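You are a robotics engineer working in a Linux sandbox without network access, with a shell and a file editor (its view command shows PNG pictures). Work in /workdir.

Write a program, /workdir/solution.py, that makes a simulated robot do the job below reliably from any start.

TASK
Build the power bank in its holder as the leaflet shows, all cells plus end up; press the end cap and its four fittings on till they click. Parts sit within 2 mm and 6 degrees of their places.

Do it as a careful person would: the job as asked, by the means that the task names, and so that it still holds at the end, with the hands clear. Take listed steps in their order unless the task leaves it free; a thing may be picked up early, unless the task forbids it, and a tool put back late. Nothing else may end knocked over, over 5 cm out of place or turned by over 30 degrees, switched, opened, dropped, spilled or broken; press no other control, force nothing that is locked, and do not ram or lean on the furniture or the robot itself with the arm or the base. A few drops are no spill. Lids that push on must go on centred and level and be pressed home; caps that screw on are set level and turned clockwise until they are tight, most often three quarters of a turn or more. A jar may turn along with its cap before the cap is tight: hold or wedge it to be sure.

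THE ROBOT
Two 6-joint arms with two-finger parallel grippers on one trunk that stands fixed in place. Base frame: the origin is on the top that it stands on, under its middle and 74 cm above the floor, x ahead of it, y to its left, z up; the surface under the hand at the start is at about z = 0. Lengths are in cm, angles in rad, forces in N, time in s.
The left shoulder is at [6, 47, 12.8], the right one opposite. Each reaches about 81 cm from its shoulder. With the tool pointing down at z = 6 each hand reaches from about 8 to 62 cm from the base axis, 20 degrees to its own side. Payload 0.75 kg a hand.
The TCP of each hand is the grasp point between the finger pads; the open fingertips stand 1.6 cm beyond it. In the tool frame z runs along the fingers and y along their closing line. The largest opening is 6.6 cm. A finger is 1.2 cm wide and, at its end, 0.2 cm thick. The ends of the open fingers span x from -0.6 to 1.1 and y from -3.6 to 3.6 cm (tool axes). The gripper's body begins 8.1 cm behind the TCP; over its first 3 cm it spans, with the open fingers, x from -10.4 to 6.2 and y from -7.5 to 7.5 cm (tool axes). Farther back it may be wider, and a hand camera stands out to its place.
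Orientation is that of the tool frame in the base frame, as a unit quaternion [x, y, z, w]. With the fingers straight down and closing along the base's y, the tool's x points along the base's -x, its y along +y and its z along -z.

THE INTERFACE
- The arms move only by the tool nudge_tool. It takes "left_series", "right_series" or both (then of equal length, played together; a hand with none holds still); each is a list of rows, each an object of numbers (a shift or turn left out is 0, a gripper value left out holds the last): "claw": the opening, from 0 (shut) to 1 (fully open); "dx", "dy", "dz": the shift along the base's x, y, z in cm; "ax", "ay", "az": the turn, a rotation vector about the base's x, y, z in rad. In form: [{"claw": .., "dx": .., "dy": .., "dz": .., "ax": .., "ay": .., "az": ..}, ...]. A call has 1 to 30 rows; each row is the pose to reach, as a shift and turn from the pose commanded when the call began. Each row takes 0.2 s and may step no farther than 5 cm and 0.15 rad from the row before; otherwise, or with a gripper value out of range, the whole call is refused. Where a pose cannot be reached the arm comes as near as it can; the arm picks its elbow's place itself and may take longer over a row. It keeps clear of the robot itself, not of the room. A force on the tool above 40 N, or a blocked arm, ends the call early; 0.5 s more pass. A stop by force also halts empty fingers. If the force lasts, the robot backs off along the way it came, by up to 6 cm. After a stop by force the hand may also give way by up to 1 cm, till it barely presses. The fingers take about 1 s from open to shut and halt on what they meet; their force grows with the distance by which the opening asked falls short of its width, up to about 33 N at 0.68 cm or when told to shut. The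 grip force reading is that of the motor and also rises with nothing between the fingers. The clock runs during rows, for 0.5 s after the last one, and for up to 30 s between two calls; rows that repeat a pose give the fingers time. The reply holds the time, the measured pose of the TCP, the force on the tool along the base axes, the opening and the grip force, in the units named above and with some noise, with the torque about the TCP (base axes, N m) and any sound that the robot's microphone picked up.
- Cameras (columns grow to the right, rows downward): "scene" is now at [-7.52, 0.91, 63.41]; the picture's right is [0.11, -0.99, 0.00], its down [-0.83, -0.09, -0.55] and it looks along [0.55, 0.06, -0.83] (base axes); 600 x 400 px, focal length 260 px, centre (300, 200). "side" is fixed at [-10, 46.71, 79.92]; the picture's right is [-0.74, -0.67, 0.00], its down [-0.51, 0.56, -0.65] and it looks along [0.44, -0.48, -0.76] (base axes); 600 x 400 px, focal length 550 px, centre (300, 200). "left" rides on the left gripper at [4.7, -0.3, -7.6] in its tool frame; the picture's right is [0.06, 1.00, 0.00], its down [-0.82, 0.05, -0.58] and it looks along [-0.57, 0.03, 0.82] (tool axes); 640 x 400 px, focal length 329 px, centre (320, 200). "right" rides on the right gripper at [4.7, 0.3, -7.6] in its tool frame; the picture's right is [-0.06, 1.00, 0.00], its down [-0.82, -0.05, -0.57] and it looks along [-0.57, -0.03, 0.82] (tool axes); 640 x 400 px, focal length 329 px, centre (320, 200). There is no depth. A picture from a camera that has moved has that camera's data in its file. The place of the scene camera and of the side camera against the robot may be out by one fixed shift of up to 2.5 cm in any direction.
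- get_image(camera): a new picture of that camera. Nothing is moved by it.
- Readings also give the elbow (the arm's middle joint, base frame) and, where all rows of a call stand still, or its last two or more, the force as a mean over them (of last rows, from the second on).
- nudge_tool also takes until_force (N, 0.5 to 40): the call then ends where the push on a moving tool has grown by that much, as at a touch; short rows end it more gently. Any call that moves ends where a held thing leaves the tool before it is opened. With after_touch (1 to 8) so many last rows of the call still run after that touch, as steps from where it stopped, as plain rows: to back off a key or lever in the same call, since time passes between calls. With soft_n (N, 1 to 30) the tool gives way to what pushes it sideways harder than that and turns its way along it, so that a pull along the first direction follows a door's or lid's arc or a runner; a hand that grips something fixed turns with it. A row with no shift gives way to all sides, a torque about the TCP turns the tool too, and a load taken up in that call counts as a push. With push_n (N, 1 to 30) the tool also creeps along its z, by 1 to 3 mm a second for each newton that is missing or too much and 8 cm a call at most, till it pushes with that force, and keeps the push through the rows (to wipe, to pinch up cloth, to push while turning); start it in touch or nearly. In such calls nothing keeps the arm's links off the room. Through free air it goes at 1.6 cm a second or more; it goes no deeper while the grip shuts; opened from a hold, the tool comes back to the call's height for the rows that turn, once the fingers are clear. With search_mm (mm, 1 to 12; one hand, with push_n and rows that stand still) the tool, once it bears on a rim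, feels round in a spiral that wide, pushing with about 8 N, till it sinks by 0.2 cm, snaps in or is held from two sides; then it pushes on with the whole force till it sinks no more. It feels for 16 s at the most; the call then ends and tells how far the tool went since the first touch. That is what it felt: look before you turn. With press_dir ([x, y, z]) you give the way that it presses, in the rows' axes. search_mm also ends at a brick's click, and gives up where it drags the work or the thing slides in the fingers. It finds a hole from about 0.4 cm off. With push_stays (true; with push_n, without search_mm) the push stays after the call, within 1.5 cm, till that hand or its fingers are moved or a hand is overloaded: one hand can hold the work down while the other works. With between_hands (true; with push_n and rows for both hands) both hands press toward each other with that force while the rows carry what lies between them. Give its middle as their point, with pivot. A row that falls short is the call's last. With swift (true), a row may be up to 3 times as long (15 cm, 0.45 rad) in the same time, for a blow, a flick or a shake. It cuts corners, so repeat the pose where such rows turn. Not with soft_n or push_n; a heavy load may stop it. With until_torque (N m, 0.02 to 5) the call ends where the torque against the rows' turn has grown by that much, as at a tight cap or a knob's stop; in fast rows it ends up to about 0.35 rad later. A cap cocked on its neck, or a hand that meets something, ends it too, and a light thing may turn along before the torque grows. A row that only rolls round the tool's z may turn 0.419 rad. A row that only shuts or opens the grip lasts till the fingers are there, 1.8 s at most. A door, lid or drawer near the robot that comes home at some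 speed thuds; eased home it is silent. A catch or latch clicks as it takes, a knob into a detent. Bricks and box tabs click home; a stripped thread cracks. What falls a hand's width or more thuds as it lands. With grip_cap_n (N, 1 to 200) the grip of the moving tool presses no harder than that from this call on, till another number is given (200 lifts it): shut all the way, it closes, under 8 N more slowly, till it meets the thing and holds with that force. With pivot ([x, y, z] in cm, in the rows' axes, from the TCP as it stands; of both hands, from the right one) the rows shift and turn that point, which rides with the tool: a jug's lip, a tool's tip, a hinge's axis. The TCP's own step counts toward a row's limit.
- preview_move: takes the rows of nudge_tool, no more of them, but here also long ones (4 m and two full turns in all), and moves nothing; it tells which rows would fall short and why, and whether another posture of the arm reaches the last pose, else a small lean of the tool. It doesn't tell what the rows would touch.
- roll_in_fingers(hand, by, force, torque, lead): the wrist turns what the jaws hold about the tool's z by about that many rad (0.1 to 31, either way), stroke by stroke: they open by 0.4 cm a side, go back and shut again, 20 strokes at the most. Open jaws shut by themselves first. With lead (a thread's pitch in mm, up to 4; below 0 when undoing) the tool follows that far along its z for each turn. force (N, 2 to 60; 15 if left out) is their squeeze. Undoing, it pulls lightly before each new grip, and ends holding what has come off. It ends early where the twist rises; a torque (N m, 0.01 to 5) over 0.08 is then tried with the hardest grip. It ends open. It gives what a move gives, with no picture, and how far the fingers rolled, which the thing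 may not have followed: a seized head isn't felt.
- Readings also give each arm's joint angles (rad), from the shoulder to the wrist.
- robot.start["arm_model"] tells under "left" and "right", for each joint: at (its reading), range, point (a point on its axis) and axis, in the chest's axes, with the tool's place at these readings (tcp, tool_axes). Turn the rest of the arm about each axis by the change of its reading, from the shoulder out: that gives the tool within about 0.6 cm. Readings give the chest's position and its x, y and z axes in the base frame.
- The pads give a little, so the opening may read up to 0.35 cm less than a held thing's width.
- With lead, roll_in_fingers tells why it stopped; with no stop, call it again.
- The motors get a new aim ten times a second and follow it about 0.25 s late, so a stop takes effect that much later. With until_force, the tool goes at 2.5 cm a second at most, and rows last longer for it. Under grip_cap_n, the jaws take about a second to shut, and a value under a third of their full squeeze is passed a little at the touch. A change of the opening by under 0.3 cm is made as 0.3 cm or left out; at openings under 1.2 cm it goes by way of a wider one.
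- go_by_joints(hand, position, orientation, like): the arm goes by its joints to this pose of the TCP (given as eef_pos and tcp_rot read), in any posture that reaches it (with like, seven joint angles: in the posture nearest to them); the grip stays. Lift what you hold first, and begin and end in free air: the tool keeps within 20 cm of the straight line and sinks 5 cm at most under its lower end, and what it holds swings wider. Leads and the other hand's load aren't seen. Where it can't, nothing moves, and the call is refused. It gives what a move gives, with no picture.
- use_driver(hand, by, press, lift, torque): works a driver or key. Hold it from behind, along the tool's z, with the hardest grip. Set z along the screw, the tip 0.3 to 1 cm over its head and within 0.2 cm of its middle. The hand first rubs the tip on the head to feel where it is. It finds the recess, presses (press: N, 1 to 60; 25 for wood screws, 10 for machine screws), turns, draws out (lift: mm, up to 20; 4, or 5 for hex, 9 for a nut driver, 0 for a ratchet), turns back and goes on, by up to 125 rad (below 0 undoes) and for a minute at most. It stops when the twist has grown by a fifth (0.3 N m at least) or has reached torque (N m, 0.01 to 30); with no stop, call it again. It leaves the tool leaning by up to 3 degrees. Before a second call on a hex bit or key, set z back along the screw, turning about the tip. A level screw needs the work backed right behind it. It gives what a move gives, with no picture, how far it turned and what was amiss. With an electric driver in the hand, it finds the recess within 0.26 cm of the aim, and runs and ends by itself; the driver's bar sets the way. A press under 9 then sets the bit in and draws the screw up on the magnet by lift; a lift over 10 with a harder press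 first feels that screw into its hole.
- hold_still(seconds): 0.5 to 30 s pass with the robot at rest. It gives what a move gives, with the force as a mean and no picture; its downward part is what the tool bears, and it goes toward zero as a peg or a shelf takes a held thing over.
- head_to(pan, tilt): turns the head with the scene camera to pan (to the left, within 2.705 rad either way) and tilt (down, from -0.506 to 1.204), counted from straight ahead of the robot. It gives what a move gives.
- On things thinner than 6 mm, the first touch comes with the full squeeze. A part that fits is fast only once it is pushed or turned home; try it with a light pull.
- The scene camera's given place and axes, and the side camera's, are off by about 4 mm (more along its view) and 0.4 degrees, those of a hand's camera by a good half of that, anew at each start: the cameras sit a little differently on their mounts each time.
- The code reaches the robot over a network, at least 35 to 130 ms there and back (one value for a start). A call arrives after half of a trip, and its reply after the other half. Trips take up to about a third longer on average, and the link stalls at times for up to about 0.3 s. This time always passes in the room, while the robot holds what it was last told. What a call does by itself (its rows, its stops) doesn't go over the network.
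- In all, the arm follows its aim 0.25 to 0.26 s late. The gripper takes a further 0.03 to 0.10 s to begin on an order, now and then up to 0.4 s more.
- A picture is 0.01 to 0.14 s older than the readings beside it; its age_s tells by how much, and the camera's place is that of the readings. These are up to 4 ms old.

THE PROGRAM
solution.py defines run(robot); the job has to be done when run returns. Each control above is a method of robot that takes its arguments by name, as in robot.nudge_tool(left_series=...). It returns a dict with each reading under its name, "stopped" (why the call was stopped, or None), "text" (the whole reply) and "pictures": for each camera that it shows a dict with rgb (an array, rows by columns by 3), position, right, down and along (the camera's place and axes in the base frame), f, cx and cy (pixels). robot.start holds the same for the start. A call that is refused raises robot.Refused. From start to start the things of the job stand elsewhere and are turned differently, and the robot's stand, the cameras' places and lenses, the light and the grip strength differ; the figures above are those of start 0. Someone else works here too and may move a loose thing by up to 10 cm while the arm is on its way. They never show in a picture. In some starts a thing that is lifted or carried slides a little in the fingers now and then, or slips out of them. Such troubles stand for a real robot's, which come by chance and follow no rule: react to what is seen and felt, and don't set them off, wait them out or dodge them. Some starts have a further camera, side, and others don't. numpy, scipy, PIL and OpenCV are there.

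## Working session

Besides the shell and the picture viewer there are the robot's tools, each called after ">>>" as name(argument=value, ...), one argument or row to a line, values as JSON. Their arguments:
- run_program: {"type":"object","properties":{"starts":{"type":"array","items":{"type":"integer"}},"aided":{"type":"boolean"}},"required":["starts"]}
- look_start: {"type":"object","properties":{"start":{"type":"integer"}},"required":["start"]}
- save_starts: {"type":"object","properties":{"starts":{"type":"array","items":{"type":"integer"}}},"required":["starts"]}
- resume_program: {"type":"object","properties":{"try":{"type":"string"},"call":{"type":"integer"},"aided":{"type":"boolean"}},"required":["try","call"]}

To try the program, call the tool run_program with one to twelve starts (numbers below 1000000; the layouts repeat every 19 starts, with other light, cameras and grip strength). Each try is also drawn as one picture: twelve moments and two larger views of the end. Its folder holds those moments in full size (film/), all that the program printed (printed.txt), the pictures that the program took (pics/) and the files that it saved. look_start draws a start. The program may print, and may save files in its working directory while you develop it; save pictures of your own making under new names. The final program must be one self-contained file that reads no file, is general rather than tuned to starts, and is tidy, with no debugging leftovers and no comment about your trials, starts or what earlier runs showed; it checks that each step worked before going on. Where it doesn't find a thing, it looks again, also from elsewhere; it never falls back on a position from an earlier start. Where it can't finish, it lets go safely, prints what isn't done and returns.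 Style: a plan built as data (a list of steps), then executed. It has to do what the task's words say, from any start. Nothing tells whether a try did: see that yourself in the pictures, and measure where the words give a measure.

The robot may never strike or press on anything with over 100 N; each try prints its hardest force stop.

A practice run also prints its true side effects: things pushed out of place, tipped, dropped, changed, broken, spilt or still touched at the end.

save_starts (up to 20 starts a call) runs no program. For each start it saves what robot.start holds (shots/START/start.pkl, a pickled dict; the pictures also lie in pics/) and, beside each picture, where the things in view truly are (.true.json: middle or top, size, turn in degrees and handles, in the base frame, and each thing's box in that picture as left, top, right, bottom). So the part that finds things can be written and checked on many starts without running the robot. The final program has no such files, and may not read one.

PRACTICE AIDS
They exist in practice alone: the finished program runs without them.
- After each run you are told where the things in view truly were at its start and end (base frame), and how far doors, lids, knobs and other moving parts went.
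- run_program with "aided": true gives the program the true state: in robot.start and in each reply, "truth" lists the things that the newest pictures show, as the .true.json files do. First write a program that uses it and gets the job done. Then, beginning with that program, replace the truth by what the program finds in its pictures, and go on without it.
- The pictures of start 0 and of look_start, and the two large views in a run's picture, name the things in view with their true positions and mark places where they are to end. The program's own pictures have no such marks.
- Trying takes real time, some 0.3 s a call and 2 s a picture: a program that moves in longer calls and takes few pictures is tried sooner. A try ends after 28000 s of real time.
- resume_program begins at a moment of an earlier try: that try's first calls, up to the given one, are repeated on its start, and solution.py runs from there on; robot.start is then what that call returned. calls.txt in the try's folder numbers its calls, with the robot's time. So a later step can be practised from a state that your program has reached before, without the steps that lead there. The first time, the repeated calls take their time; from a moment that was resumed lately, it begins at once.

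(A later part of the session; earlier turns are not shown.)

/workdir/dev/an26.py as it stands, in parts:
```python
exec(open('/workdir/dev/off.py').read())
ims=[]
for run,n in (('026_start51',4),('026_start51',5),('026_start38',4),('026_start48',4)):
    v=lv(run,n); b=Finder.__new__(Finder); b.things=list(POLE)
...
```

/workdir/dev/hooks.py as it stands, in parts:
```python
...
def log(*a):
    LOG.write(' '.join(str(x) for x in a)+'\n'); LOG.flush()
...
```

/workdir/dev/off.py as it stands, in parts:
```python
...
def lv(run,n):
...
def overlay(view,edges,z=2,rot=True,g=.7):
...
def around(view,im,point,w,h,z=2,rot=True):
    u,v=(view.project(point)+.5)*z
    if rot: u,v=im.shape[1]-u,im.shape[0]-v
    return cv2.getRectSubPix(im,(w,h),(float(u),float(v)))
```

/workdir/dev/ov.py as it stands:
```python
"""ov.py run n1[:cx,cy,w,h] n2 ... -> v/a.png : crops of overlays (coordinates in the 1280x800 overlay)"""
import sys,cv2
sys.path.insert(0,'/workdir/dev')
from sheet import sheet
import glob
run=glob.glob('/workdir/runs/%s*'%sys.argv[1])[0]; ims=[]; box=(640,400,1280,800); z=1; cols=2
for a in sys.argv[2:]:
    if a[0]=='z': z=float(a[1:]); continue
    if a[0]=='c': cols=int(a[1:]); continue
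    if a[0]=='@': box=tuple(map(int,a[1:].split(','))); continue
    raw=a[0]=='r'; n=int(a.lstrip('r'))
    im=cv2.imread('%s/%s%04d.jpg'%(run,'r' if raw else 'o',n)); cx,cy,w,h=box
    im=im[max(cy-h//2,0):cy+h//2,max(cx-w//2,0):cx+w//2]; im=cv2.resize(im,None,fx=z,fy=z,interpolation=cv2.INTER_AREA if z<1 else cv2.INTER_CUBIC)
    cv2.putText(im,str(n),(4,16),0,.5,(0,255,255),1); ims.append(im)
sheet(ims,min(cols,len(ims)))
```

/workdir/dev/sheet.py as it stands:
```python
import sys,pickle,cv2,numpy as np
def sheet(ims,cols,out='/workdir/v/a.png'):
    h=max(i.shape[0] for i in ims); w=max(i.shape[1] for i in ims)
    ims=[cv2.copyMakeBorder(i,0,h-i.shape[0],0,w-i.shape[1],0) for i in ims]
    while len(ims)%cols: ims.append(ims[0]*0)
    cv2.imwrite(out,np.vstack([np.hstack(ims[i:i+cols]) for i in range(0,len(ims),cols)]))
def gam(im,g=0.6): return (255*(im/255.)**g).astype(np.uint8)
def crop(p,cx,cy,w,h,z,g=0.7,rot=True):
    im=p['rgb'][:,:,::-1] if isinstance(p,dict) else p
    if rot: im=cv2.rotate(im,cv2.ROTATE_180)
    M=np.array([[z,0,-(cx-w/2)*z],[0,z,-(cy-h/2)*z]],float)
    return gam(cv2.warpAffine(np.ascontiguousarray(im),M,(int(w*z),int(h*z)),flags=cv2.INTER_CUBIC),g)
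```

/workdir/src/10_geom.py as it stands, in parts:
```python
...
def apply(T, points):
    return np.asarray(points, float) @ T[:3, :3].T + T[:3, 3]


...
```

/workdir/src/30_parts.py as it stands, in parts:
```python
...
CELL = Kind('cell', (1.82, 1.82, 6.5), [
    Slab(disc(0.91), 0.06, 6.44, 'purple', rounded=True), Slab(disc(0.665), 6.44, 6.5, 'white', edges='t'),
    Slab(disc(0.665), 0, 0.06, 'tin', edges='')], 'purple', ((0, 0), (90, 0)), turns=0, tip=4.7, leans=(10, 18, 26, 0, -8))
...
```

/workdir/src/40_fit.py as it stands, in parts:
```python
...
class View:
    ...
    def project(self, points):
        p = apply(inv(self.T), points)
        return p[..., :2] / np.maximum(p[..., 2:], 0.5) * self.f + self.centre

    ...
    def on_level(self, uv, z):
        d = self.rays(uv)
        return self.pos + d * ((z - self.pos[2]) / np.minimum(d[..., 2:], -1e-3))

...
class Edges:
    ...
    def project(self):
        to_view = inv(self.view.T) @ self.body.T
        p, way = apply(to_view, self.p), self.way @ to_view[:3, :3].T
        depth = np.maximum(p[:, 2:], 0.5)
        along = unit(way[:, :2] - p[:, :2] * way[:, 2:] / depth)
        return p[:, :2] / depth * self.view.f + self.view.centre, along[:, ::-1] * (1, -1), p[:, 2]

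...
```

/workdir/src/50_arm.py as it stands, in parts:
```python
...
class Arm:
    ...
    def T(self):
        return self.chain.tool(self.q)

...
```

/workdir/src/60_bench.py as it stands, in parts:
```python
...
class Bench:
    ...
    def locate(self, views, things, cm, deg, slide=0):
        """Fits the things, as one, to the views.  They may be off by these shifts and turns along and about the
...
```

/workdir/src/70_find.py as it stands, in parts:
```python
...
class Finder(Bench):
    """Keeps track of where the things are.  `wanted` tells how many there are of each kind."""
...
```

View /workdir/v/a.png

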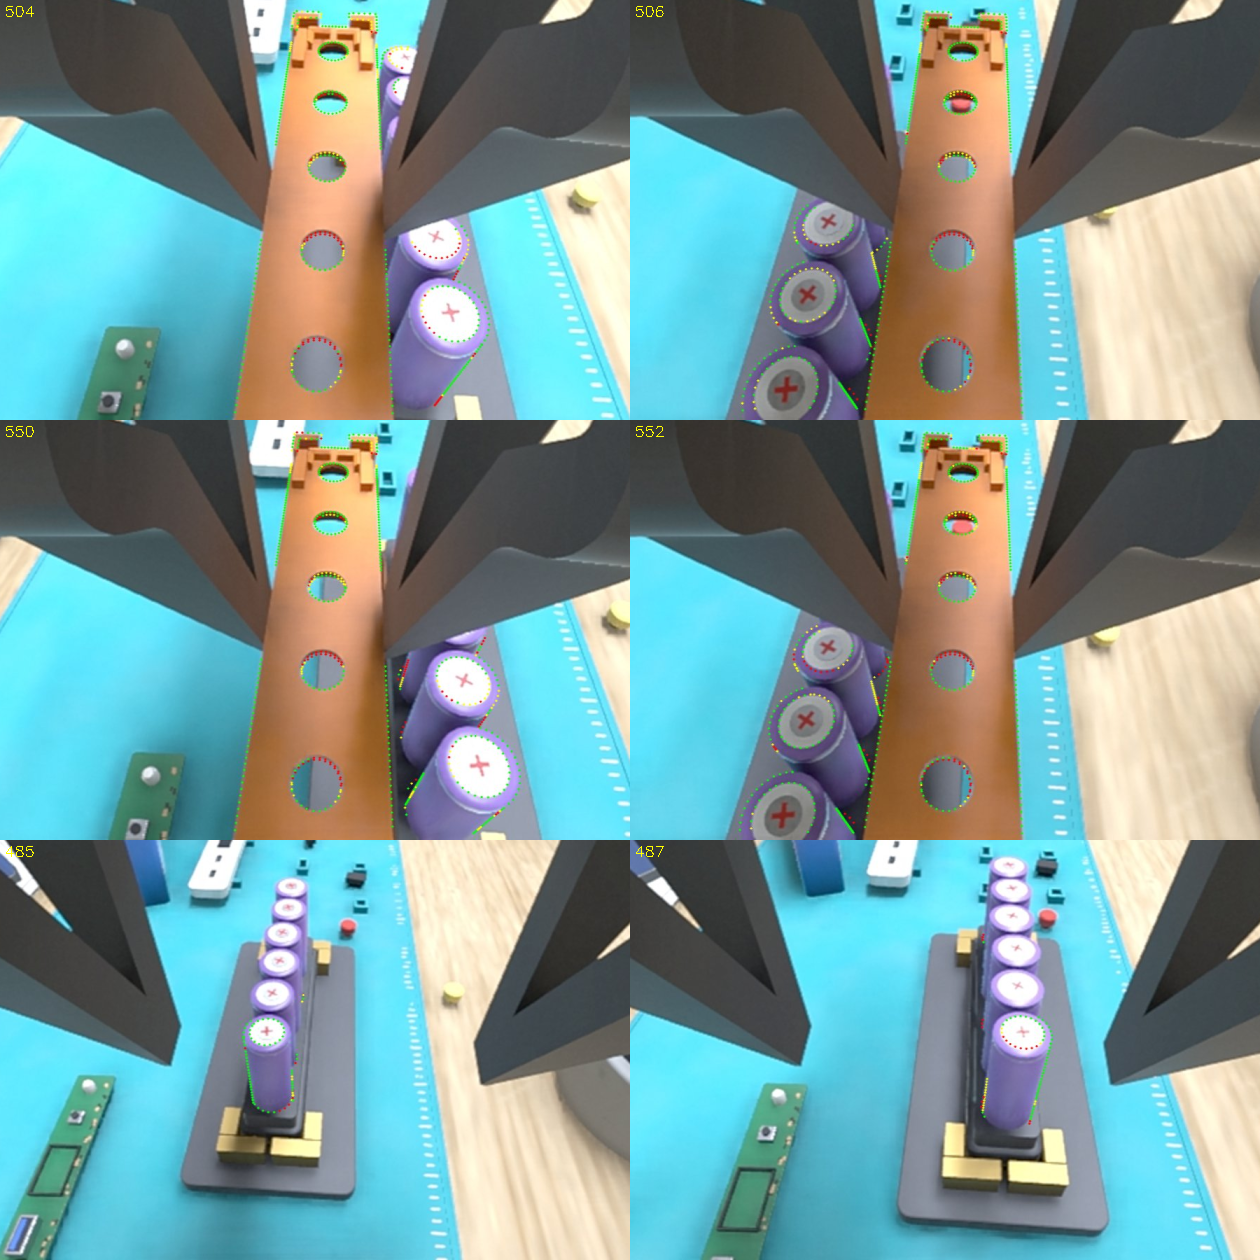

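```bash
cd /workdir && f(){ grep -v creep runs/026_start$1/log.txt | sed -n "$2" | cut -c1-175; }; f 48 '/^STEP 13/,+32p'; echo ======; f 37 '/^STEP 10/,+34p'; echo =====; grep -n stopped runs/026_start26/log.txt | cut -c1-300; grep -n -B12 -A6 stopped runs/026_start26/log.txt | cut -c1-150
```

```text
STEP 13 yellow lens 1728 time 2343 cpu 136
 PICK 1728 yellow lens right [ 8.89 -6.52  0.6 ] tilt 0 gap 1.4 tool z [ 0.01  0.1  -0.99]
  locate 1730 yellow lens agree 1.00 moved [ 0.1 -0.2 -0. ] mm [ 0. -0. -0.] deg at [ 8.9  -6.54  0.02] tilt 0.1
  locate 1732 yellow lens agree 0.96 moved [-0.1  0.3 -0.3] mm [ 0.  -0.1 -0. ] deg at [ 8.89 -6.51 -0.01] tilt 0.1
  locate 1732 yellow lens agree 1.00 moved [ 0.4  0.3 -0.2] mm [ 1.2 -2.3  0. ] deg at [ 8.93 -6.49 -0.03] tilt 2.7
  locate 1732 yellow lens agree 0.96 moved [-0.1  0.  -0.1] mm [ 0. -0. -0.] deg at [ 8.89 -6.51 -0.01] tilt 0.0
  locate 1735 yellow lens agree 0.94 moved [ 0.1 -0.2 -0. ] mm [ 0. -0.  0.] deg at [ 8.9  -6.53 -0.01] tilt 0.1
  jaws [-0.1 -0.1  0. ] mm [-0.1 -0.1 -0. ] deg w 0.0
  jaws [-0.1 -0.2  0.1] mm [ 0. -0. -0.] deg w 2.6
PRINT 1749 the fingers missed the yellow lens; trying again
EXAMINE [ 8.9  -6.53  1.  ] right [1752, 1754]
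  locate 1754 mat agree 0.56 moved [-0.8  0.  -0. ] mm [ 0. -0.  0.] deg at [24.87 -2.07  0.3 ] tilt 0.0
  FOUND yellow lens [ 8.29 -1.48  0.58] z 0.01 tilt 0 yaw 174 ['0.79', '0.94']
SEARCHED time 2366 cpu 138
SAVED f1754.pkl call 1754
 PICK 1754 yellow lens right [ 8.29 -1.48  0.58] tilt 0 gap 1.4 tool z [ 0.  0. -1.]
  locate 1756 yellow lens agree 0.79 moved [ 0.  -0.2 -0.2] mm [ 0.1 -0.   0. ] deg at [ 8.29 -1.5  -0.01] tilt 0.1
PRINT 1756 the right hand cannot get a view; trying again
 PICK 1757 yellow lens right [ 8.29 -1.5   0.56] tilt 0 gap 1.4 tool z [ 0.  0. -1.]
  locate 1759 yellow lens agree 0.90 moved [ 0.2  0.2 -0.2] mm [ 0. -0.  0.] deg at [ 8.31 -1.48 -0.04] tilt 0.1
PRINT 1759 the right hand cannot get a view; trying again
 PICK 1760 yellow lens right [ 8.31 -1.48  0.54] tilt 0 gap 1.4 tool z [ 0.  0. -1.]
  locate 1762 yellow lens agree 0.95 moved [ 0.   0.4 -0.1] mm [0.1 0.  0. ] deg at [ 8.32 -1.43 -0.05] tilt 0.2
PRINT 1762 the right hand cannot get a view; trying again
 PICK 1763 yellow lens right [ 8.32 -1.44  0.53] tilt 0 gap 1.4 tool z [ 0.  0. -1.]
  locate 1765 yellow lens agree 1.00 moved [ 0.1 -0.4 -0.2] mm [ 0. -0.  0.] deg at [ 8.32 -1.48 -0.06] tilt 0.2
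PRINT 1765 the right hand cannot get a view; trying again
 PICK 1766 yellow lens right [ 8.32 -1.48  0.51] tilt 0 gap 1.4 tool z [ 0.  0. -1.]
  locate 1768 yellow lens agree 1.00 moved [ 0.3  0.4 -0.1] mm [ 0.1  0.  -0. ] deg at [ 8.35 -1.43 -0.07] tilt 0.3
PRINT 1768 the right hand cannot get a view; trying again
 PICK 1769 yellow lens right [ 8.35 -1.44  0.5 ] tilt 0 gap 1.4 tool z [-0.  0. -1.]
  locate 1771 yellow lens agree 1.00 moved [-0.   0.1 -0. ] mm [ 0. -0.  0.] deg at [ 8.35 -1.42 -0.08] tilt 0.3
PRINT 1771 the right hand cannot get a view; trying again
======
STEP 10 sleeve 694 time 1115 cpu 86
 PICK 694 sleeve right [ 48.03 -10.7    3.82] tilt 0 gap 1.4 tool z [ 0.    0.17 -0.98]
  locate 697 sleeve agree 0.81 moved [ 0.6 -0.2  0. ] mm [-0.1 -0.9 -0.1] deg at [ 48.08 -10.72   0.27] tilt 0.8
  locate 699 sleeve agree 0.80 moved [ 0.1  0.2 -0.1] mm [ 0.   0.2 -0. ] deg at [ 48.09 -10.7    0.27] tilt 0.6
  locate 699 sleeve agree 0.80 moved [-0.  0. -0.] mm [0. 0. 0.] deg at [ 48.09 -10.7    0.27] tilt 0.5
  locate 699 sleeve agree 0.81 moved [ 0.1  0.2 -0.3] mm [-0.1 -0.3  0. ] deg at [ 48.06 -10.69   0.27] tilt 0.3
  locate 702 sleeve agree 0.86 moved [-0.1 -0.4  0.3] mm [-0.1 -0.1  0. ] deg at [ 48.05 -10.73   0.3 ] tilt 0.5
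  jaws [-0.2 -0.4  0.1] mm [-0.2 -0.   0.1] deg w 2.81
  grip 710 True agree 0.85 moved [ 0.3  0.1 -0.3] mm [ 0.2 -0.1 -0.1] deg w 2.81
  tips in part [4.9  5.08]
  grip 712 True agree 0.87 moved [-0.1 -0.1 -0.2] mm [ 0.   0.3 -0.1] deg w 2.81
  locate 712 spacer agree 0.19 moved [ 3.4 -0.7 -0.1] mm [ 0. -0. -0.] deg at [29.8  -2.31  7.41] tilt 0.0
  grip 714 True agree 0.83 moved [ 0.2 -0.   0.2] mm [ 0.1 -0.4 -0. ] deg w 2.81
  locate 714 spacer agree 0.17 moved [ 0.2  0.8 -0.1] mm [-0. -0.  0.] deg at [29.82 -2.22  7.4 ] tilt 0.0
  grip 717 True agree 0.86 moved [-0.1  0.  -0.1] mm [-0.   0.2  0.1] deg w 2.81
  locate 717 spacer agree 0.22 moved [ 0.8 -0.2 -0. ] mm [-0.  -0.   0.4] deg at [29.91 -2.24  7.4 ] tilt 0.0
PRINT 717 the place for the sleeve cannot be seen; trying again
 SETDOWN 718 sleeve [  8. -15.   0.]
  grip 720 True agree 0.85 moved [ 0.1 -0.   0. ] mm [-0.1 -0.   0. ] deg w 2.81
  SINK 727 from [0.2 0.1 5.8] mm [ 0.1  0.2 -0.2] deg rests 0.01 owed 0.20 now [0.2 1.  0.1] mm [ 0.3  0.1 -0.3] deg
  jaws [-0.1 -0.3 -0.3] mm [-0.2  0.  -0.2] deg w 4.54
 PICK 731 sleeve right [  8.04 -14.88   3.55] tilt 0 gap 1.4 tool z [ 0.01  0.17 -0.98]
  locate 733 sleeve agree 0.99 moved [-0.1 -1.2  0.6] mm [-0.8  0.1  0. ] deg at [  8.03 -15.01   0.06] tilt 0.8
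  locate 735 sleeve agree 0.96 moved [-0.1  1.3 -0.6] mm [ 0.7  0.1 -0.3] deg at [  8.02 -14.87   0.  ] tilt 0.2
  locate 735 sleeve agree 0.97 moved [ 0.  0. -0.] mm [ 0. -0.  0.] deg at [  8.03 -14.87  -0.  ] tilt 0.2
  locate 735 sleeve agree 0.96 moved [ 0. -0. -0.] mm [-0.1  0.1 -0. ] deg at [  8.04 -14.87  -0.  ] tilt 0.1
  locate 738 sleeve agree 0.96 moved [ 0.1 -0.3  0. ] mm [-0.1  0.   0. ] deg at [  8.05 -14.9   -0.  ] tilt 0.2
  jaws [-0.1 -0.1  0. ] mm [ 0.  -0.   0.2] deg w 2.81
  grip 746 True agree 0.87 moved [ 0.5 -0.  -0. ] mm [ 0.1 -0.3 -0.1] deg w 2.81
  tips in part [4.95 5.13]
  grip 748 True agree 0.86 moved [-0.1 -0.  -0.1] mm [-0.1  0.2 -0. ] deg w 2.81
  locate 748 spacer agree 0.20 moved [ 0.7  0.9 -0. ] mm [ 0.  -0.  -0.2] deg at [29.98 -2.15  7.39] tilt 0.0
  grip 750 True agree 0.84 moved [0.  0.  0.1] mm [ 0.  -0.1  0. ] deg w 2.81
  locate 750 spacer agree 0.17 moved [ 0.3 -0.6 -0.1] mm [-0.  -0.  -0.3] deg at [30.01 -2.22  7.39] tilt 0.0
  grip 753 True agree 0.87 moved [ 0.1 -0.   0.1] mm [-0.  -0.2 -0.1] deg w 2.81
=====
978:   call 1113 {} {'stopped': 'stopped in row 1 (right hand): the force on the tool passed its limit at 40 N (the readings are from after the stop); the commanded pose is now the measured one', 'stops so far': '1, the hardest at 40 N', 'stopped in row 1 (right hand)': 'the force on the tool passed
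966-  locate 1094 end cap agree 0.86 moved [ 0.2 -0.2 -0.1] mm [-0.  -0.  -0.1] deg at [31.61 -0.66  9.49] tilt 0.1
967-   creep 1095 T z 13.71 err [-0.1  2.9 -3.5] mm [0.2 0.1 0.3] deg F [11.7, 20.2, 3.6]
968-   creep 1096   z 13.31 err [-0.5  0.8  0.6] mm [0.2 0.1 0.4] deg F [10.8, 19.6, 3.2]
969-   creep 1097   z 13.01 err [ 0.5 -1.1 -0.3] mm [0.2 0.1 0.4] deg F [10.6, 18.8, 2.4]
970-   creep 1098   z 12.76 err [ 0.3 -0.1  0.8] mm [ 0.4 -0.   0.5] deg F [10.4, 16.5, 2.1]
971-   creep 1099   z 12.51 err [0.3 0.2 1.2] mm [ 0.5 -0.1  0.5] deg F [9.1, 15.1, 4.1]
972-   creep 1100   z 12.43 err [-0.1 -0.4 -1. ] mm [ 0.6 -0.   0.5] deg F [9.8, 16.7, 3.2]
973-   creep 1101   z 12.12 err [-0.3 -0.4  0.2] mm [0.6 0.1 0.5] deg F [10.5, 17.0, 4.0]
974-   creep 1102   z 11.94 err [-0.  -0.4  1. ] mm [ 0.9 -0.2  0.5] deg F [8.1, 16.2, 8.4]
975-   creep 1103   z 11.84 err [ 0.1 -0.3  1.7] mm [ 1.1 -0.2  0.5] deg F [8.7, 14.6, 8.5]
976-   creep 1104   z 11.81 err [ 0.4 -0.2  1.5] mm [ 1.4 -0.5  0.6] deg F [5.7, 9.7, 8.4]
977-  SINK 1104 from [0.3 0.2 8.7] mm [ 0.5 -0.1  0.5] deg rests 0.21 owed 0.42 now [ 0.4 -0.2  2.1] mm [ 1.4 -0.5  0.6] deg
978:   call 1113 {} {'stopped': 'stopped in row 1 (right hand): the force on the tool passed its limit at 40 N (the readings are from after the stop);
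979-  PRESS 8 steps, clicked False [-0.1 -0.1  0. ] mm [ 0.2 -0.3  0. ] deg
980-   call 1114 {} {'stops so far': '1, the hardest at 40 N'} F [-6.7, -10.4, -7.1]
981-   call 1115 {} {'stops so far': '1, the hardest at 40 N'} F [-10.8, -17.3, -5.6]
982-   call 1116 {} {'stops so far': '1, the hardest at 40 N'} F [10.0, 15.3, 3.4]
983-  grip 1117 True agree 1.00 moved [-0.1  0.  -0. ] mm [-0.  -0.2  0. ] deg w 1.06
984-  locate 1117 end cap agree 0.18 moved [-1.1  1.8 -0. ] mm [-0. -0.  0.] deg at [31.5  -0.48  9.49] tilt 0.1
```

```bash
cd /workdir && f(){ grep -v creep runs/026_start$1/log.txt | sed -n "$2" | cut -c1-175; }; grep -v creep runs/026_start39/log.txt | grep -B22 -A30 'has slipped' | cut -c1-170; for s in 39 37 26 38; do grep POLES runs/026_start$s/log.txt | cut -c1-120; done
```

```text
  jaws [-0.1 -0.6 -0.5] mm [-0. -0.  0.] deg w 2.55
 PICK 1090 port cover right [ 17.   -11.89   0.52] tilt 0 gap 1.4 tool z [ 0.  0. -1.]
  locate 1092 port cover agree 0.58 moved [1.2 2.8 0. ] mm [0.  0.  1.2] deg at [ 17.12 -11.62   0.  ] tilt 0.1
  locate 1094 port cover agree 0.59 moved [-0.   0.2 -0.1] mm [ 0.   0.1 -0.3] deg at [ 17.12 -11.6   -0.01] tilt 0.1
  locate 1094 port cover agree 0.62 moved [-0.1  0.1 -0.1] mm [0.8 1.  0.5] deg at [ 17.1  -11.59  -0.02] tilt 1.4
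  locate 1094 port cover agree 0.59 moved [ 0.1 -0.  -0. ] mm [ 0.   0.  -0.4] deg at [ 17.12 -11.6   -0.  ] tilt 0.0
  locate 1097 port cover agree 0.57 moved [-0.  -0.3 -0. ] mm [ 0.   0.  -0.2] deg at [ 17.12 -11.63  -0.  ] tilt 0.1
  jaws [ 0.1 -0.1 -0. ] mm [-0.1 -0.1  0.1] deg w 1.52
  grip 1105 True agree 0.97 moved [-0.2 -0.  -0.1] mm [ 0.  0. -0.] deg w 1.52
  tips in part [0.45 0.45]
 SETDOWN 1105 port cover [ 17. -12.   0.]
  grip 1107 True agree 0.98 moved [-0.  0.  0.] mm [-0.  0.  0.] deg w 1.52
  SINK 1115 from [1.5 2.4 6.8] mm [ 0.6 -0.1 -0.1] deg rests -0.05 owed 0.26 now [ 0.1  0.5 -0.5] mm [ 0.7 -0.1 -0.1] deg
  jaws [-0.1 -0.6 -0.5] mm [-0.1  0.   0.1] deg w 3.33
 PICK 1118 port cover left [ 17.01 -11.95   0.52] tilt 0 gap 1.4 tool z [-0.06 -0.2  -0.98]
  locate 1121 port cover agree 0.63 moved [1.3 0.6 0.3] mm [-0.  -0.  -0.3] deg at [ 17.14 -11.89   0.03] tilt 0.0
  locate 1123 port cover agree 0.65 moved [0.1 0.1 0.2] mm [ 0.  -0.1  0.2] deg at [ 17.15 -11.88   0.05] tilt 0.1
  locate 1123 port cover agree 0.58 moved [0.4 0.1 0.2] mm [ 0.7 -2.2  0.3] deg at [ 17.19 -11.87   0.07] tilt 2.5
  locate 1123 port cover agree 0.62 moved [0.  0.3 0.2] mm [-0.  -0.  -0.2] deg at [ 17.14 -11.9    0.02] tilt 0.0
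  locate 1126 port cover agree 0.49 moved [-0.1 -0.1  0.2] mm [-0.  -0.1 -0.4] deg at [ 17.13 -11.91   0.04] tilt 0.1
  jaws [ 0.9 -0.3  0.9] mm [-0.1 -0.1 -0.1] deg w 0.44
  grip 1134 False agree 0.25 moved [-0.  0.  0.] mm [0. 0. 0.] deg w 0.44
PRINT 1134 the port cover has slipped in the fingers; trying again
 SETDOWN 1135 port cover [14. 12.  0.]
  grip 1137 True agree 0.43 moved [-1.1  0.   8.3] mm [-0.  -4.5  0. ] deg w 0.44
  SINK 1146 from [-0.  -1.5  6.7] mm [-0.  -0.1  0.5] deg rests -0.52 owed 0.00 now [-0.1 -0.8 -5.2] mm [-0.1  0.   0.5] deg
  jaws [0.5 0.4 0. ] mm [ 0.1 -0.1  0. ] deg w 2.55
EXAMINE [13.99 11.93  1.  ] left [1152, 1154]
  FOUND port cover [13.75 12.12  0.72] z 0.62 tilt 78 yaw -73 ['0.80', '0.97']
SEARCHED time 1654 cpu 83
SAVED f1154.pkl call 1154
 PICK 1154 port cover left [13.75 12.12  0.72] tilt 78 gap 1.4 tool z [-0.48 -0.15 -0.87]
  locate 1156 port cover agree 0.75 moved [ 0.4 -0.6  0.1] mm [-0.   0.3 -2.9] deg at [13.3  11.9   0.63] tilt 78.4
  locate 1158 port cover agree 0.75 moved [-0.2  0.1  0.3] mm [-0.   0.5 -1.6] deg at [13.28 11.91  0.66] tilt 78.9
  locate 1158 port cover agree 0.94 moved [-0.5 -0.1  0.1] mm [-0.7 11.4  0.2] deg at [13.23 11.9   0.67] tilt 90.1
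  locate 1158 port cover agree 0.96 moved [-0.2  0.1  0.4] mm [-0.   0.1  0.2] deg at [13.28 11.9   0.53] tilt 90.1
  locate 1161 port cover agree 0.87 moved [0.1 0.4 0.5] mm [ 0. -0. -0.] deg at [13.29 11.93  0.58] tilt 90.1
  jaws [-0.   0.1  0.1] mm [-0.1 -0.1  0. ] deg w 1.52
  grip 1193 True agree 0.88 moved [ 0.6 -0.   0.3] mm [ 0. -1.  0.] deg w 1.52
  tips in part [0.4  1.16]
 SETDOWN 1193 port cover [14. 12.  0.]
  grip 1196 True agree 0.87 moved [-0.  0.  0.] mm [-0.  -0.2 -0. ] deg w 1.52
  SINK 1203 from [-0.4 -0.5  5.6] mm [ 0.6 -0.1  0.4] deg rests 0.08 owed 0.26 now [ 0.4 -0.8  0.8] mm [-0.6 -0.   0.4] deg
  jaws [-0.  -0.2  0.1] mm [-0.1  0.1  0.1] deg w 3.29
 PICK 1206 port cover left [14.05 11.91  0.53] tilt 0 gap 1.4 tool z [-0. -0. -1.]
  locate 1208 port cover agree 1.00 moved [-0.1 -1.  -0. ] mm [ 0.   0.  -0.3] deg at [14.04 11.81 -0.  ] tilt 0.0
  locate 1210 port cover agree 1.00 moved [0.2 0.4 0. ] mm [ 0.1 -0.   0.5] deg at [14.05 11.85  0.  ] tilt 0.1
  locate 1210 port cover agree 1.00 moved [0.1 0.1 0.1] mm [ 0.7 -0.5 -0. ] deg at [14.06 11.86  0.02] tilt 1.0
  locate 1210 port cover agree 1.00 moved [-0. -0.  0.] mm [ 0. -0.  0.] deg at [14.05 11.85  0.  ] tilt 0.0
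  locate 1213 port cover agree 1.00 moved [0.3 0.1 0.3] mm [ 0.  -0.  -0.1] deg at [14.08 11.86  0.04] tilt 0.0
  jaws [-0.1  0.1 -0. ] mm [ 0.1  0.2 -0.1] deg w 0.85
  grip 1221 True agree 1.00 moved [-0.1  0.  -0.1] mm [-0.  -0.6  0. ] deg w 0.85
  tips in part [0.6  0.59]
  POLES [126, 128, 131] tilt 0 [[2.84, 2.64, 3.14], [None, None, None]]
  POLES [209, 211, 214] tilt 0 [[2.59, 2.47, 3.01], [None, None, None]]
  POLES [297, 299, 302] tilt 0 [[2.64, 2.67, 3.11], [None, None, None]]
  POLES [341, 343, 346] tilt 0 [[2.0, 2.88, 2.58], [None, None, None]]
  POLES [401] tilt 90 [[None], [1.16]]
  POLES [403, 405, 408] tilt 90 [[None, None, None], [None, None, None]]
  POLES [431, 433, 436] tilt 0 [[1.55, 2.05, 2.16], [None, None, None]]
  POLES [491] tilt 91 [[None], [2.77]]
  POLES [494, 496, 499] tilt 91 [[None, None, None], [None, None, None]]
  POLES [522, 524, 527] tilt 0 [[2.76, 3.3, 3.89], [None, None, None]]
  POLES [152, 154, 157] tilt 0 [[3.15, 3.64, 3.75], [None, None, None]]
  POLES [219, 221, 224] tilt 0 [[1.86, 1.91, 2.69], [None, None, None]]
  POLES [263, 265, 268] tilt 1 [[2.2, 2.43, 3.5], [None, None, None]]
  POLES [328, 330, 333] tilt 0 [[1.24, 1.59, 1.63], [None, None, None]]
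  POLES [374, 376, 379] tilt 0 [[1.9, 1.97, 2.69], [None, None, None]]
  POLES [420, 422, 425] tilt 1 [[1.74, 1.85, 2.4], [None, None, None]]
  POLES [121, 123, 126] tilt 0 [[1.82, 2.15, 3.05], [None, None, None]]
  POLES [181, 183, 186] tilt 0 [[1.88, 2.02, 2.41], [None, None, None]]
  POLES [226, 228, 231] tilt 1 [[2.18, 1.83, 2.69], [None, None, None]]
  POLES [288, 290, 293] tilt 0 [[1.8, 1.83, 2.46], [None, None, None]]
  POLES [343, 345, 348] tilt 0 [[1.98, 1.8, 2.62], [None, None, None]]
  POLES [390, 392, 395] tilt 0 [[2.27, 2.41, 3.7], [None, None, None]]
  POLES [116, 118, 121] tilt 0 [[2.49, 2.66, 3.01], [None, None, None]]
  POLES [167, 169, 172] tilt 0 [[2.38, 2.36, 2.62], [None, None, None]]
  POLES [211, 213, 216] tilt 0 [[1.66, 1.74, 1.77], [None, None, None]]
```

```bash
cd /workdir && grep -v creep runs/026_start37/log.txt | sed -n '/^STEP 10/,/^STEP 11/p' | grep -E 'locate [0-9]+ spacer|SINK|RESULT' | cut -c1-150; python3 dev/ov.py 026_start37 @640,420,1280,760 z.5 c2 712 714 717 694
```

```text
  locate 712 spacer agree 0.19 moved [ 3.4 -0.7 -0.1] mm [ 0. -0. -0.] deg at [29.8  -2.31  7.41] tilt 0.0
  locate 714 spacer agree 0.17 moved [ 0.2  0.8 -0.1] mm [-0. -0.  0.] deg at [29.82 -2.22  7.4 ] tilt 0.0
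  locate 717 spacer agree 0.22 moved [ 0.8 -0.2 -0. ] mm [-0.  -0.   0.4] deg at [29.91 -2.24  7.4 ] tilt 0.0
  SINK 727 from [0.2 0.1 5.8] mm [ 0.1  0.2 -0.2] deg rests 0.01 owed 0.20 now [0.2 1.  0.1] mm [ 0.3  0.1 -0.3] deg
  locate 748 spacer agree 0.20 moved [ 0.7  0.9 -0. ] mm [ 0.  -0.  -0.2] deg at [29.98 -2.15  7.39] tilt 0.0
  locate 750 spacer agree 0.17 moved [ 0.3 -0.6 -0.1] mm [-0.  -0.  -0.3] deg at [30.01 -2.22  7.39] tilt 0.0
  locate 753 spacer agree 0.24 moved [-0.1 -0.  -0.1] mm [ 0.  -0.  -0.3] deg at [30.   -2.22  7.38] tilt 0.0
  SINK 763 from [ 1.2 -0.3  5.4] mm [ 0.3 -0.1 -0.4] deg rests 0.00 owed 0.33 now [-0.2  0.6  0. ] mm [ 0.5 -0.1 -0.6] deg
  locate 784 spacer agree 0.23 moved [ 0.2 -0.5 -0. ] mm [ 0.  -0.  -0.1] deg at [30.01 -2.27  7.38] tilt 0.0
  locate 786 spacer agree 0.20 moved [0.4 0.4 0.1] mm [-0.   0.   0.1] deg at [30.06 -2.24  7.39] tilt 0.0
  locate 789 spacer agree 0.24 moved [-0.1  0.1  0.1] mm [ 0.  -0.  -0.7] deg at [30.05 -2.23  7.4 ] tilt 0.0
  SINK 799 from [ 0.3 -0.4  5.7] mm [ 0.3 -0.2 -0.3] deg rests -0.00 owed 0.30 now [ 0.3  0.8 -0. ] mm [ 0.5 -0.3 -0.3] deg
  locate 820 spacer agree 0.35 moved [-0.4 -3.3  0. ] mm [ 0.  -0.  -0.2] deg at [30.01 -2.56  7.4 ] tilt 0.0
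  locate 822 spacer agree 0.15 moved [-0.9  0.1  0.3] mm [-0.  -0.   0.3] deg at [29.92 -2.54  7.43] tilt 0.0
  locate 825 spacer agree 0.23 moved [ 0.9 -0.8 -0. ] mm [ 0.  -0.  -0.4] deg at [30.01 -2.62  7.43] tilt 0.0
  SINK 835 from [ 0.5 -0.1  6. ] mm [0.5 0.2 0.1] deg rests -0.01 owed 0.22 now [-0.   0.5 -0.1] mm [ 0.5  0.3 -0.1] deg
  locate 856 spacer agree 0.76 moved [ 0.2  0.2 -0. ] mm [ 0.  -0.  -0.2] deg at [30.03 -2.6   7.43] tilt 0.0
  locate 858 spacer agree 0.12 moved [-0.1  0.1  0. ] mm [-0.   0.  -0.1] deg at [30.02 -2.59  7.43] tilt 0.0
  locate 861 spacer agree 0.20 moved [-0.  -0.1 -0.1] mm [ 0.  -0.  -0.3] deg at [30.01 -2.6   7.42] tilt 0.0
  SINK 884 from [ 0.2  0.6 66.3] mm [ 0.2 -0.1 -0.2] deg rests 6.29 owed 0.53 now [ 0.2  0.7 62.9] mm [ 0.6 -0.4 -0.3] deg
  locate 888 spacer agree 0.00 moved [-3.8 -0.1  0. ] mm [-0.  0.  0.] deg at [29.64 -2.61  7.42] tilt 0.0
  locate 890 spacer agree 0.19 moved [-0.9  0.1  0.3] mm [-0.  -0.   0.5] deg at [29.54 -2.6   7.46] tilt 0.0
  locate 893 spacer agree 0.56 moved [-0.9  0.3 -0.1] mm [-0. -0.  1.] deg at [29.45 -2.57  7.45] tilt 0.1
  SINK 928 from [ 0.1  0.1 67. ] mm [ 0.1 -0.1  0.3] deg rests -0.00 owed 0.50 now [-0.1  3.4 -0. ] mm [ 1.6 -0.6 -0. ] deg
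  locate 935 spacer agree 0.73 moved [-0.1  0.3 -0.3] mm [ 0.  -0.   0.5] deg at [29.41 -2.26  7.46] tilt 0.1
RESULT sleeve True [ 0.8 -0.5 -0. ] mm [-0.1 -0.  -0.5] deg
```

View /workdir/v/a.png

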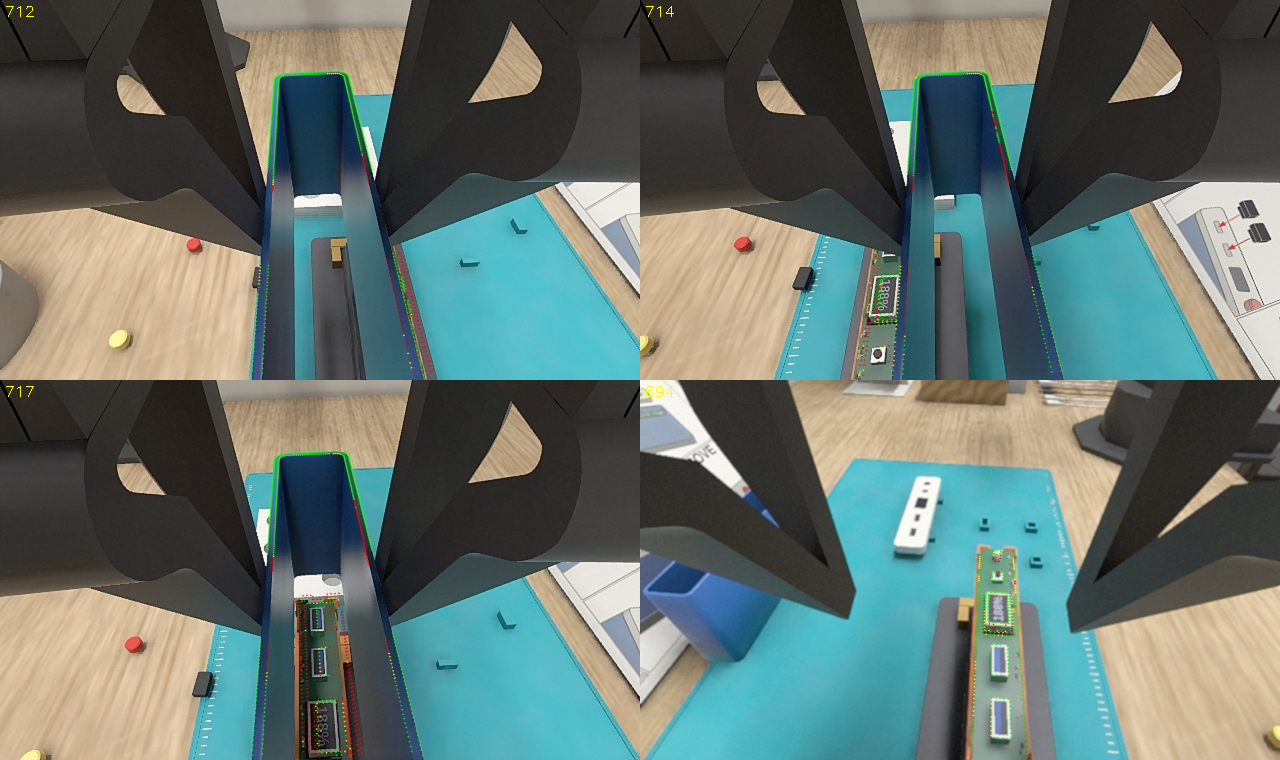

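```bash
cd /workdir && grep -v creep runs/026_start26/log.txt | sed -n '/^STEP 13/,/^STEP 14/p' | grep -v 'stops so far' | cut -c1-150 | tail -32; grep -E 'PRESS' runs/026_start*/log.txt | cut -c1-110; grep -v creep runs/026_start39/log.txt | sed -n '/^STEP 14/,/PICK 1090/p' | cut -c1-150; grep 'FOUND port' runs/026_start39/log.txt
```

```text
  locate 1089 end cap agree 0.38 moved [-1.  -0.9  0. ] mm [ 0. -0. -0.] deg at [31.51 -0.73  9.49] tilt 0.1
  grip 1091 True agree 1.00 moved [ 1.   0.1 -1.6] mm [-0.  -6.4 -0. ] deg w 1.06
  locate 1091 end cap agree 0.72 moved [0.9 0.9 0. ] mm [ 0. -0.  0.] deg at [31.59 -0.64  9.49] tilt 0.1
  grip 1094 True agree 0.81 moved [ 0.1 -0.  -0.2] mm [ 0.   0.4 -0. ] deg w 1.06
  locate 1094 end cap agree 0.86 moved [ 0.2 -0.2 -0.1] mm [-0.  -0.  -0.1] deg at [31.61 -0.66  9.49] tilt 0.1
  SINK 1104 from [0.3 0.2 8.7] mm [ 0.5 -0.1  0.5] deg rests 0.21 owed 0.42 now [ 0.4 -0.2  2.1] mm [ 1.4 -0.5  0.6] deg
  PRESS 8 steps, clicked False [-0.1 -0.1  0. ] mm [ 0.2 -0.3  0. ] deg
  grip 1117 True agree 1.00 moved [-0.1  0.  -0. ] mm [-0.  -0.2  0. ] deg w 1.06
  locate 1117 end cap agree 0.18 moved [-1.1  1.8 -0. ] mm [-0. -0.  0.] deg at [31.5  -0.48  9.49] tilt 0.1
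  grip 1119 True agree 1.00 moved [ 0.   0.  -0.1] mm [ 0.   0.1 -0. ] deg w 1.06
  locate 1119 end cap agree 0.60 moved [ 0.6 -1.7 -0.3] mm [ 0.  -0.   0.1] deg at [31.56 -0.65  9.46] tilt 0.1
  grip 1122 True agree 1.00 moved [ 0.  -0.1 -0.1] mm [-0.   0.1 -0. ] deg w 1.06
  locate 1122 end cap agree 0.79 moved [ 0.3 -0.1  0.1] mm [-0.  0. -0.] deg at [31.59 -0.66  9.47] tilt 0.1
  SINK 1140 from [-0.1 -0.3  8.2] mm [ 0.6  0.2 -0.2] deg rests 0.20 owed 0.52 now [0.8 0.3 2. ] mm [ 0.7  0.1 -0.1] deg
  PRESS 6 steps, clicked False [-0.1 -0.2  0.2] mm [ 0.6 -0.4  0. ] deg
  grip 1151 True agree 1.00 moved [-0.1  0.1  0.1] mm [-0.  -0.2  0. ] deg w 1.06
  locate 1151 end cap agree 0.21 moved [-1.1  0.5 -0. ] mm [-0.  0.  0.] deg at [31.48 -0.61  9.47] tilt 0.1
  grip 1153 True agree 1.00 moved [ 0.  0. -0.] mm [-0.   0.1 -0. ] deg w 1.06
  locate 1153 end cap agree 0.55 moved [ 0.6 -0.1 -0.2] mm [ 0.  -0.   0.1] deg at [31.54 -0.62  9.45] tilt 0.1
  grip 1156 True agree 0.93 moved [ 0.  -0.1 -0.1] mm [ 0.   0.2 -0. ] deg w 1.06
  locate 1156 end cap agree 0.77 moved [0.5 0.2 0.1] mm [-0.  -0.  -0.2] deg at [31.59 -0.61  9.46] tilt 0.1
  SINK 1180 from [0.3 0.7 8.8] mm [0.8 0.1 0.1] deg rests 0.27 owed 0.38 now [0.4 0.3 2.7] mm [ 1.1 -0.2  0. ] deg
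  PRESS 6 steps, clicked True [-0.9 -1.  -0.6] mm [ 0.3 -0.2  0. ] deg
  jaws [-0.2 -0.1  0.3] mm [-0.1  0.1 -0. ] deg w 2.07
  locate 1192 yellow lens agree 0.99 moved [-0.5 -0.1 -0. ] mm [-0. -0. -0.] deg at [31.61 -5.62  9.94] tilt 0.1
  locate 1192 yellow lens agree 1.00 moved [-0.4  0.3  0.1] mm [ 0.1 -0.2  0. ] deg at [31.57 -5.59  9.95] tilt 0.2
  locate 1194 yellow lens agree 0.99 moved [ 0.3 -0.4  0.6] mm [-0. -0.  0.] deg at [31.6  -5.63 10.01] tilt 0.2
  locate 1194 yellow lens agree 0.98 moved [-0.  -0.1  0.8] mm [0.6 0.3 0. ] deg at [31.6  -5.64 10.09] tilt 0.6
  locate 1194 end cap agree 1.00 moved [-0.  -0.1  0.1] mm [-0. -0.  0.] deg at [31.57 -0.67  9.53] tilt 0.1
RESULT yellow lens True [-0.2 -0.4  0.8] mm [-0.   0.1 -0. ] deg
SAVED s13.pkl call 1194
STEP 14 port cover 1194 time 1732 cpu 85
runs/026_start26/log.txt:  PRESS 1 steps, clicked True [-0.2 -0.4 -0.6] mm [ 0.1 -0.1 -0.1] deg
runs/026_start26/log.txt:  PRESS 1 steps, clicked True [ 0.  -0.4 -1.1] mm [ 0.1 -0.1  0.1] deg
runs/026_start26/log.txt:  PRESS 8 steps, clicked False [-0.1 -0.1  0. ] mm [ 0.2 -0.3  0. ] deg
runs/026_start26/log.txt:  PRESS 6 steps, clicked False [-0.1 -0.2  0.2] mm [ 0.6 -0.4  0. ] deg
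runs/026_start26/log.txt:  PRESS 6 steps, clicked True [-0.9 -1.  -0.6] mm [ 0.3 -0.2  0. ] deg
runs/026_start26/log.txt:  PRESS 3 steps, clicked True [-0.4 -0.2 -1.2] mm [ 0.2 -0.1  0.3] deg
runs/026_start26/log.txt:  PRESS 5 steps, clicked True [-0.8 -1.7 -0. ] mm [-0.   0.3 -0.1] deg
runs/026_start37/log.txt:  PRESS 5 steps, clicked True [-0.6 -0.4 -1. ] mm [ 0.3 -0.2 -0.2] deg
runs/026_start37/log.txt:  PRESS -1 steps, clicked True [0. 0. 0.] mm [0. 0. 0.] deg
runs/026_start37/log.txt:  PRESS 1 steps, clicked True [-0.5  0.3 -1. ] mm [-0.1 -0.4 -0.3] deg
runs/026_start37/log.txt:  PRESS 2 steps, clicked True [-1.1 -0.2 -0.9] mm [-0.2  0.  -0.2] deg
runs/026_start37/log.txt:  PRESS 4 steps, clicked True [-1.3  1.2 -0.2] mm [-0.1  0.1  0. ] deg
runs/026_start39/log.txt:  PRESS 5 steps, clicked True [-1.  -1.4 -1. ] mm [-0.2  0.1  0.3] deg
runs/026_start39/log.txt:  PRESS 1 steps, clicked True [-0.9 -0.4 -1. ] mm [-0.1  0.1  0.2] deg
runs/026_start39/log.txt:  PRESS 4 steps, clicked True [-0.8  1.  -1. ] mm [-0.4  0.1 -0.1] deg
runs/026_start39/log.txt:  PRESS 3 steps, clicked True [-0.9  1.1 -0.9] mm [-0.1  0.1  0.1] deg
runs/026_start39/log.txt:  PRESS 4 steps, clicked True [-1.  -0.1 -1. ] mm [-0.  -0.2  0.1] deg
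runs/026_start48/log.txt:  PRESS 1 steps, clicked True [-0.3 -0.7 -0.7] mm [ 0.2 -0.1 -0. ] deg
runs/026_start48/log.txt:  PRESS -1 steps, clicked True [0. 0. 0.] mm [0. 0. 0.] deg
STEP 14 port cover 1020 time 1434 cpu 76
 PICK 1020 port cover left [21.92 -8.98  0.84] tilt 0 gap 1.4 tool z [-0.02 -0.1  -0.99]
  locate 1022 port cover agree 0.91 moved [-0.  -0.6 -0. ] mm [ 0.  -0.  -0.5] deg at [21.91 -9.04  0.32] tilt 0.0
  locate 1024 port cover agree 0.90 moved [ 0.3 -0.4 -0.6] mm [-0.  -0.   0.4] deg at [21.94 -9.08  0.25] tilt 0.1
  locate 1024 port cover agree 0.90 moved [-0.1 -0.4 -0.6] mm [-0.3  0.3  0.1] deg at [21.93 -9.11  0.2 ] tilt 0.4
  locate 1024 port cover agree 0.90 moved [-0.1 -0.1 -0.3] mm [-0. -0. -0.] deg at [21.94 -9.06  0.27] tilt 0.0
  locate 1027 port cover agree 0.96 moved [0.4 0.3 0. ] mm [-0.   0.   0.1] deg at [21.99 -9.04  0.27] tilt 0.0
  jaws [-0.1  0.8  0.3] mm [ 0.2  0.1 -0. ] deg w 0.85
  grip 1035 True agree 1.00 moved [-0.2  0.1 -0.4] mm [-0.   0.8  0. ] deg w 0.85
  tips in part [0.38 0.5 ]
  grip 1037 True agree 0.91 moved [ 0.5 -0.1  0.8] mm [ 0.   0.4 -0. ] deg w 0.85
  locate 1037 end cap agree 1.00 moved [-1.2 -0.8 -0. ] mm [-0.  0. -0.] deg at [30.13  3.61  9.44] tilt 0.0
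  grip 1039 True agree 1.00 moved [-0.  0. -0.] mm [ 0.   0.1 -0. ] deg w 0.85
  locate 1039 end cap agree 1.00 moved [0.5 0.  0.2] mm [ 0.  -0.   0.1] deg at [30.18  3.62  9.45] tilt 0.0
  grip 1042 True agree 0.87 moved [-0.  -0.1  0. ] mm [ 0.   0.2 -0. ] deg w 0.85
  locate 1042 end cap agree 0.99 moved [ 0.1  0.1 -0.1] mm [-0.  0. -0.] deg at [30.19  3.63  9.44] tilt 0.0
  SINK 1051 from [0.  0.3 7.4] mm [-0.6 -0.1  0.2] deg rests 0.18 owed 0.36 now [ 0.3 -0.6  1.8] mm [-1.2 -0.6  0.3] deg
   call 1054 {} {'heard': 'snap'} F [4.4, -7.2, 17.5]
  PRESS 3 steps, clicked True [-0.9  1.1 -0.9] mm [-0.1  0.1  0.1] deg
  jaws [ 0.1 -0.1  0.1] mm [ 0. -0.  0.] deg w 1.78
  locate 1060 port cover agree 1.00 moved [-0.5 -0.3  0.3] mm [-0. -0. -0.] deg at [30.09  8.01  9.94] tilt 0.0
  locate 1060 port cover agree 1.00 moved [ 0.1 -0.1 -0.1] mm [ 0.5 -0.4 -0.4] deg at [30.1   8.    9.93] tilt 0.6
  locate 1062 port cover agree 1.00 moved [ 0.2  0.3 -0. ] mm [-0.  -0.   0.1] deg at [30.12  8.03  9.92] tilt 0.6
  locate 1062 port cover agree 1.00 moved [-0.1 -0.2 -0.3] mm [0.3 0.1 0.6] deg at [30.11  8.    9.89] tilt 0.8
  locate 1062 end cap agree 1.00 moved [ 0.  0. -0.] mm [-0. -0. -0.] deg at [30.17  3.63  9.47] tilt 0.0
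RESULT port cover True [ 0.4 -0.1 -0.4] mm [-0.   0.   0.3] deg
SAVED s14.pkl call 1062
STEP 15 port cover 1062 time 1509 cpu 78
 PICK 1062 port cover right [ 26.17 -17.05   0.86] tilt 0 gap 1.4 tool z [-0.  0. -1.]
  locate 1065 port cover agree 1.00 moved [-0.5 -0.5  0.2] mm [ 0.1 -0.   2.3] deg at [ 26.11 -17.1    0.35] tilt 0.1
  locate 1067 port cover agree 0.98 moved [ 0.4 -0.1  0.8] mm [ 0.2 -0.1  0.1] deg at [ 26.15 -17.11   0.43] tilt 0.3
  locate 1067 port cover agree 0.98 moved [ 0.  -0.2  0.8] mm [ 1.6 -0.3  0.1] deg at [ 26.15 -17.12   0.52] tilt 1.9
  locate 1067 port cover agree 0.98 moved [-0.1 -0.5  0.5] mm [ 0.1 -0.  -0.2] deg at [ 26.15 -17.08   0.35] tilt 0.1
  locate 1070 port cover agree 0.99 moved [ 0.1 -0.6  0.7] mm [ 0.  -0.1  0.3] deg at [ 26.16 -17.13   0.42] tilt 0.1
  jaws [-0.1  0.  -0. ] mm [0. 0. 0.] deg w 0.96
  grip 1078 True agree 0.80 moved [ 0.2  0.  -1.3] mm [ 0.  -6.3 -0. ] deg w 0.96
  tips in part [0.37 0.25]
 SETDOWN 1078 port cover [ 17. -12.   0.]
  grip 1080 True agree 0.87 moved [-0.1  0.  -0.1] mm [ 0.  -0.1 -0. ] deg w 0.93
  SINK 1087 from [2.1 1.8 7.3] mm [-0.2  0.  -0.1] deg rests 0.00 owed 0.18 now [0.1 0.9 0. ] mm [-0.1 -0.   0. ] deg
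  jaws [-0.1 -0.6 -0.5] mm [-0. -0.  0.] deg w 2.55
 PICK 1090 port cover right [ 17.   -11.89   0.52] tilt 0 gap 1.4 tool z [ 0.  0. -1.]
  FOUND port cover [ 26.17 -17.05   0.86] z 0.33 tilt 0 yaw -77 ['0.70', '1.00']
  FOUND port cover [21.92 -8.98  0.84] z 0.32 tilt 0 yaw -102 ['0.88', '1.00']
  FOUND port cover [13.75 12.12  0.72] z 0.62 tilt 78 yaw -73 ['0.80', '0.97']
```

```bash
cd /workdir && cat > dev/an27.py <<'E'
exec(open('/workdir/dev/off.py').read())
import re
ims=[]
def ends(run):
    for l in open(glob.glob('/workdir/runs/%s*/log.txt'%run)[0]):
        if 'POLES' in l:
            ns=eval(l[l.index('['):l.index(']')+1]); ms=eval(l[l.index('[['):])
            for e,row in zip((1,0),ms):
                for n,m in zip(ns,row):
                    if m: yield n,e,m
data=[]
for run in ('026_start48','026_start39','026_start37','026_start26','026_start38'):
    for n,e,m in ends(run):
        if m<1.75 or e==0:
            v=lv(run,n); cells=[t for t in v.things if t.kind is CELL and not t.built]
            ctr=v.on_level(v.centre,3); c=min(cells,key=lambda t:np.linalg.norm(v.project(t.middle)-(320,130)) if (t.middle-v.pos)@v.T[:3,2]>0 else 1e9)
            b=Finder.__new__(Finder); b.things=v.things; b.locate([v],[c],(.5,.5,.06),(.5,.5,6),slide=20)
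            p=apply(c.T,(0,0,e*6.5)); im=around(v,overlay(v,[],5,g=1),p,200,200,5); cv2.putText(im,'%s %d %.2f'%(run[-2:],n,m),(3,14),0,.45,(0,0,0),1); ims.append(im)
sheet(ims,6)
E
python3 dev/an27.py
```

```text
(no output)
```

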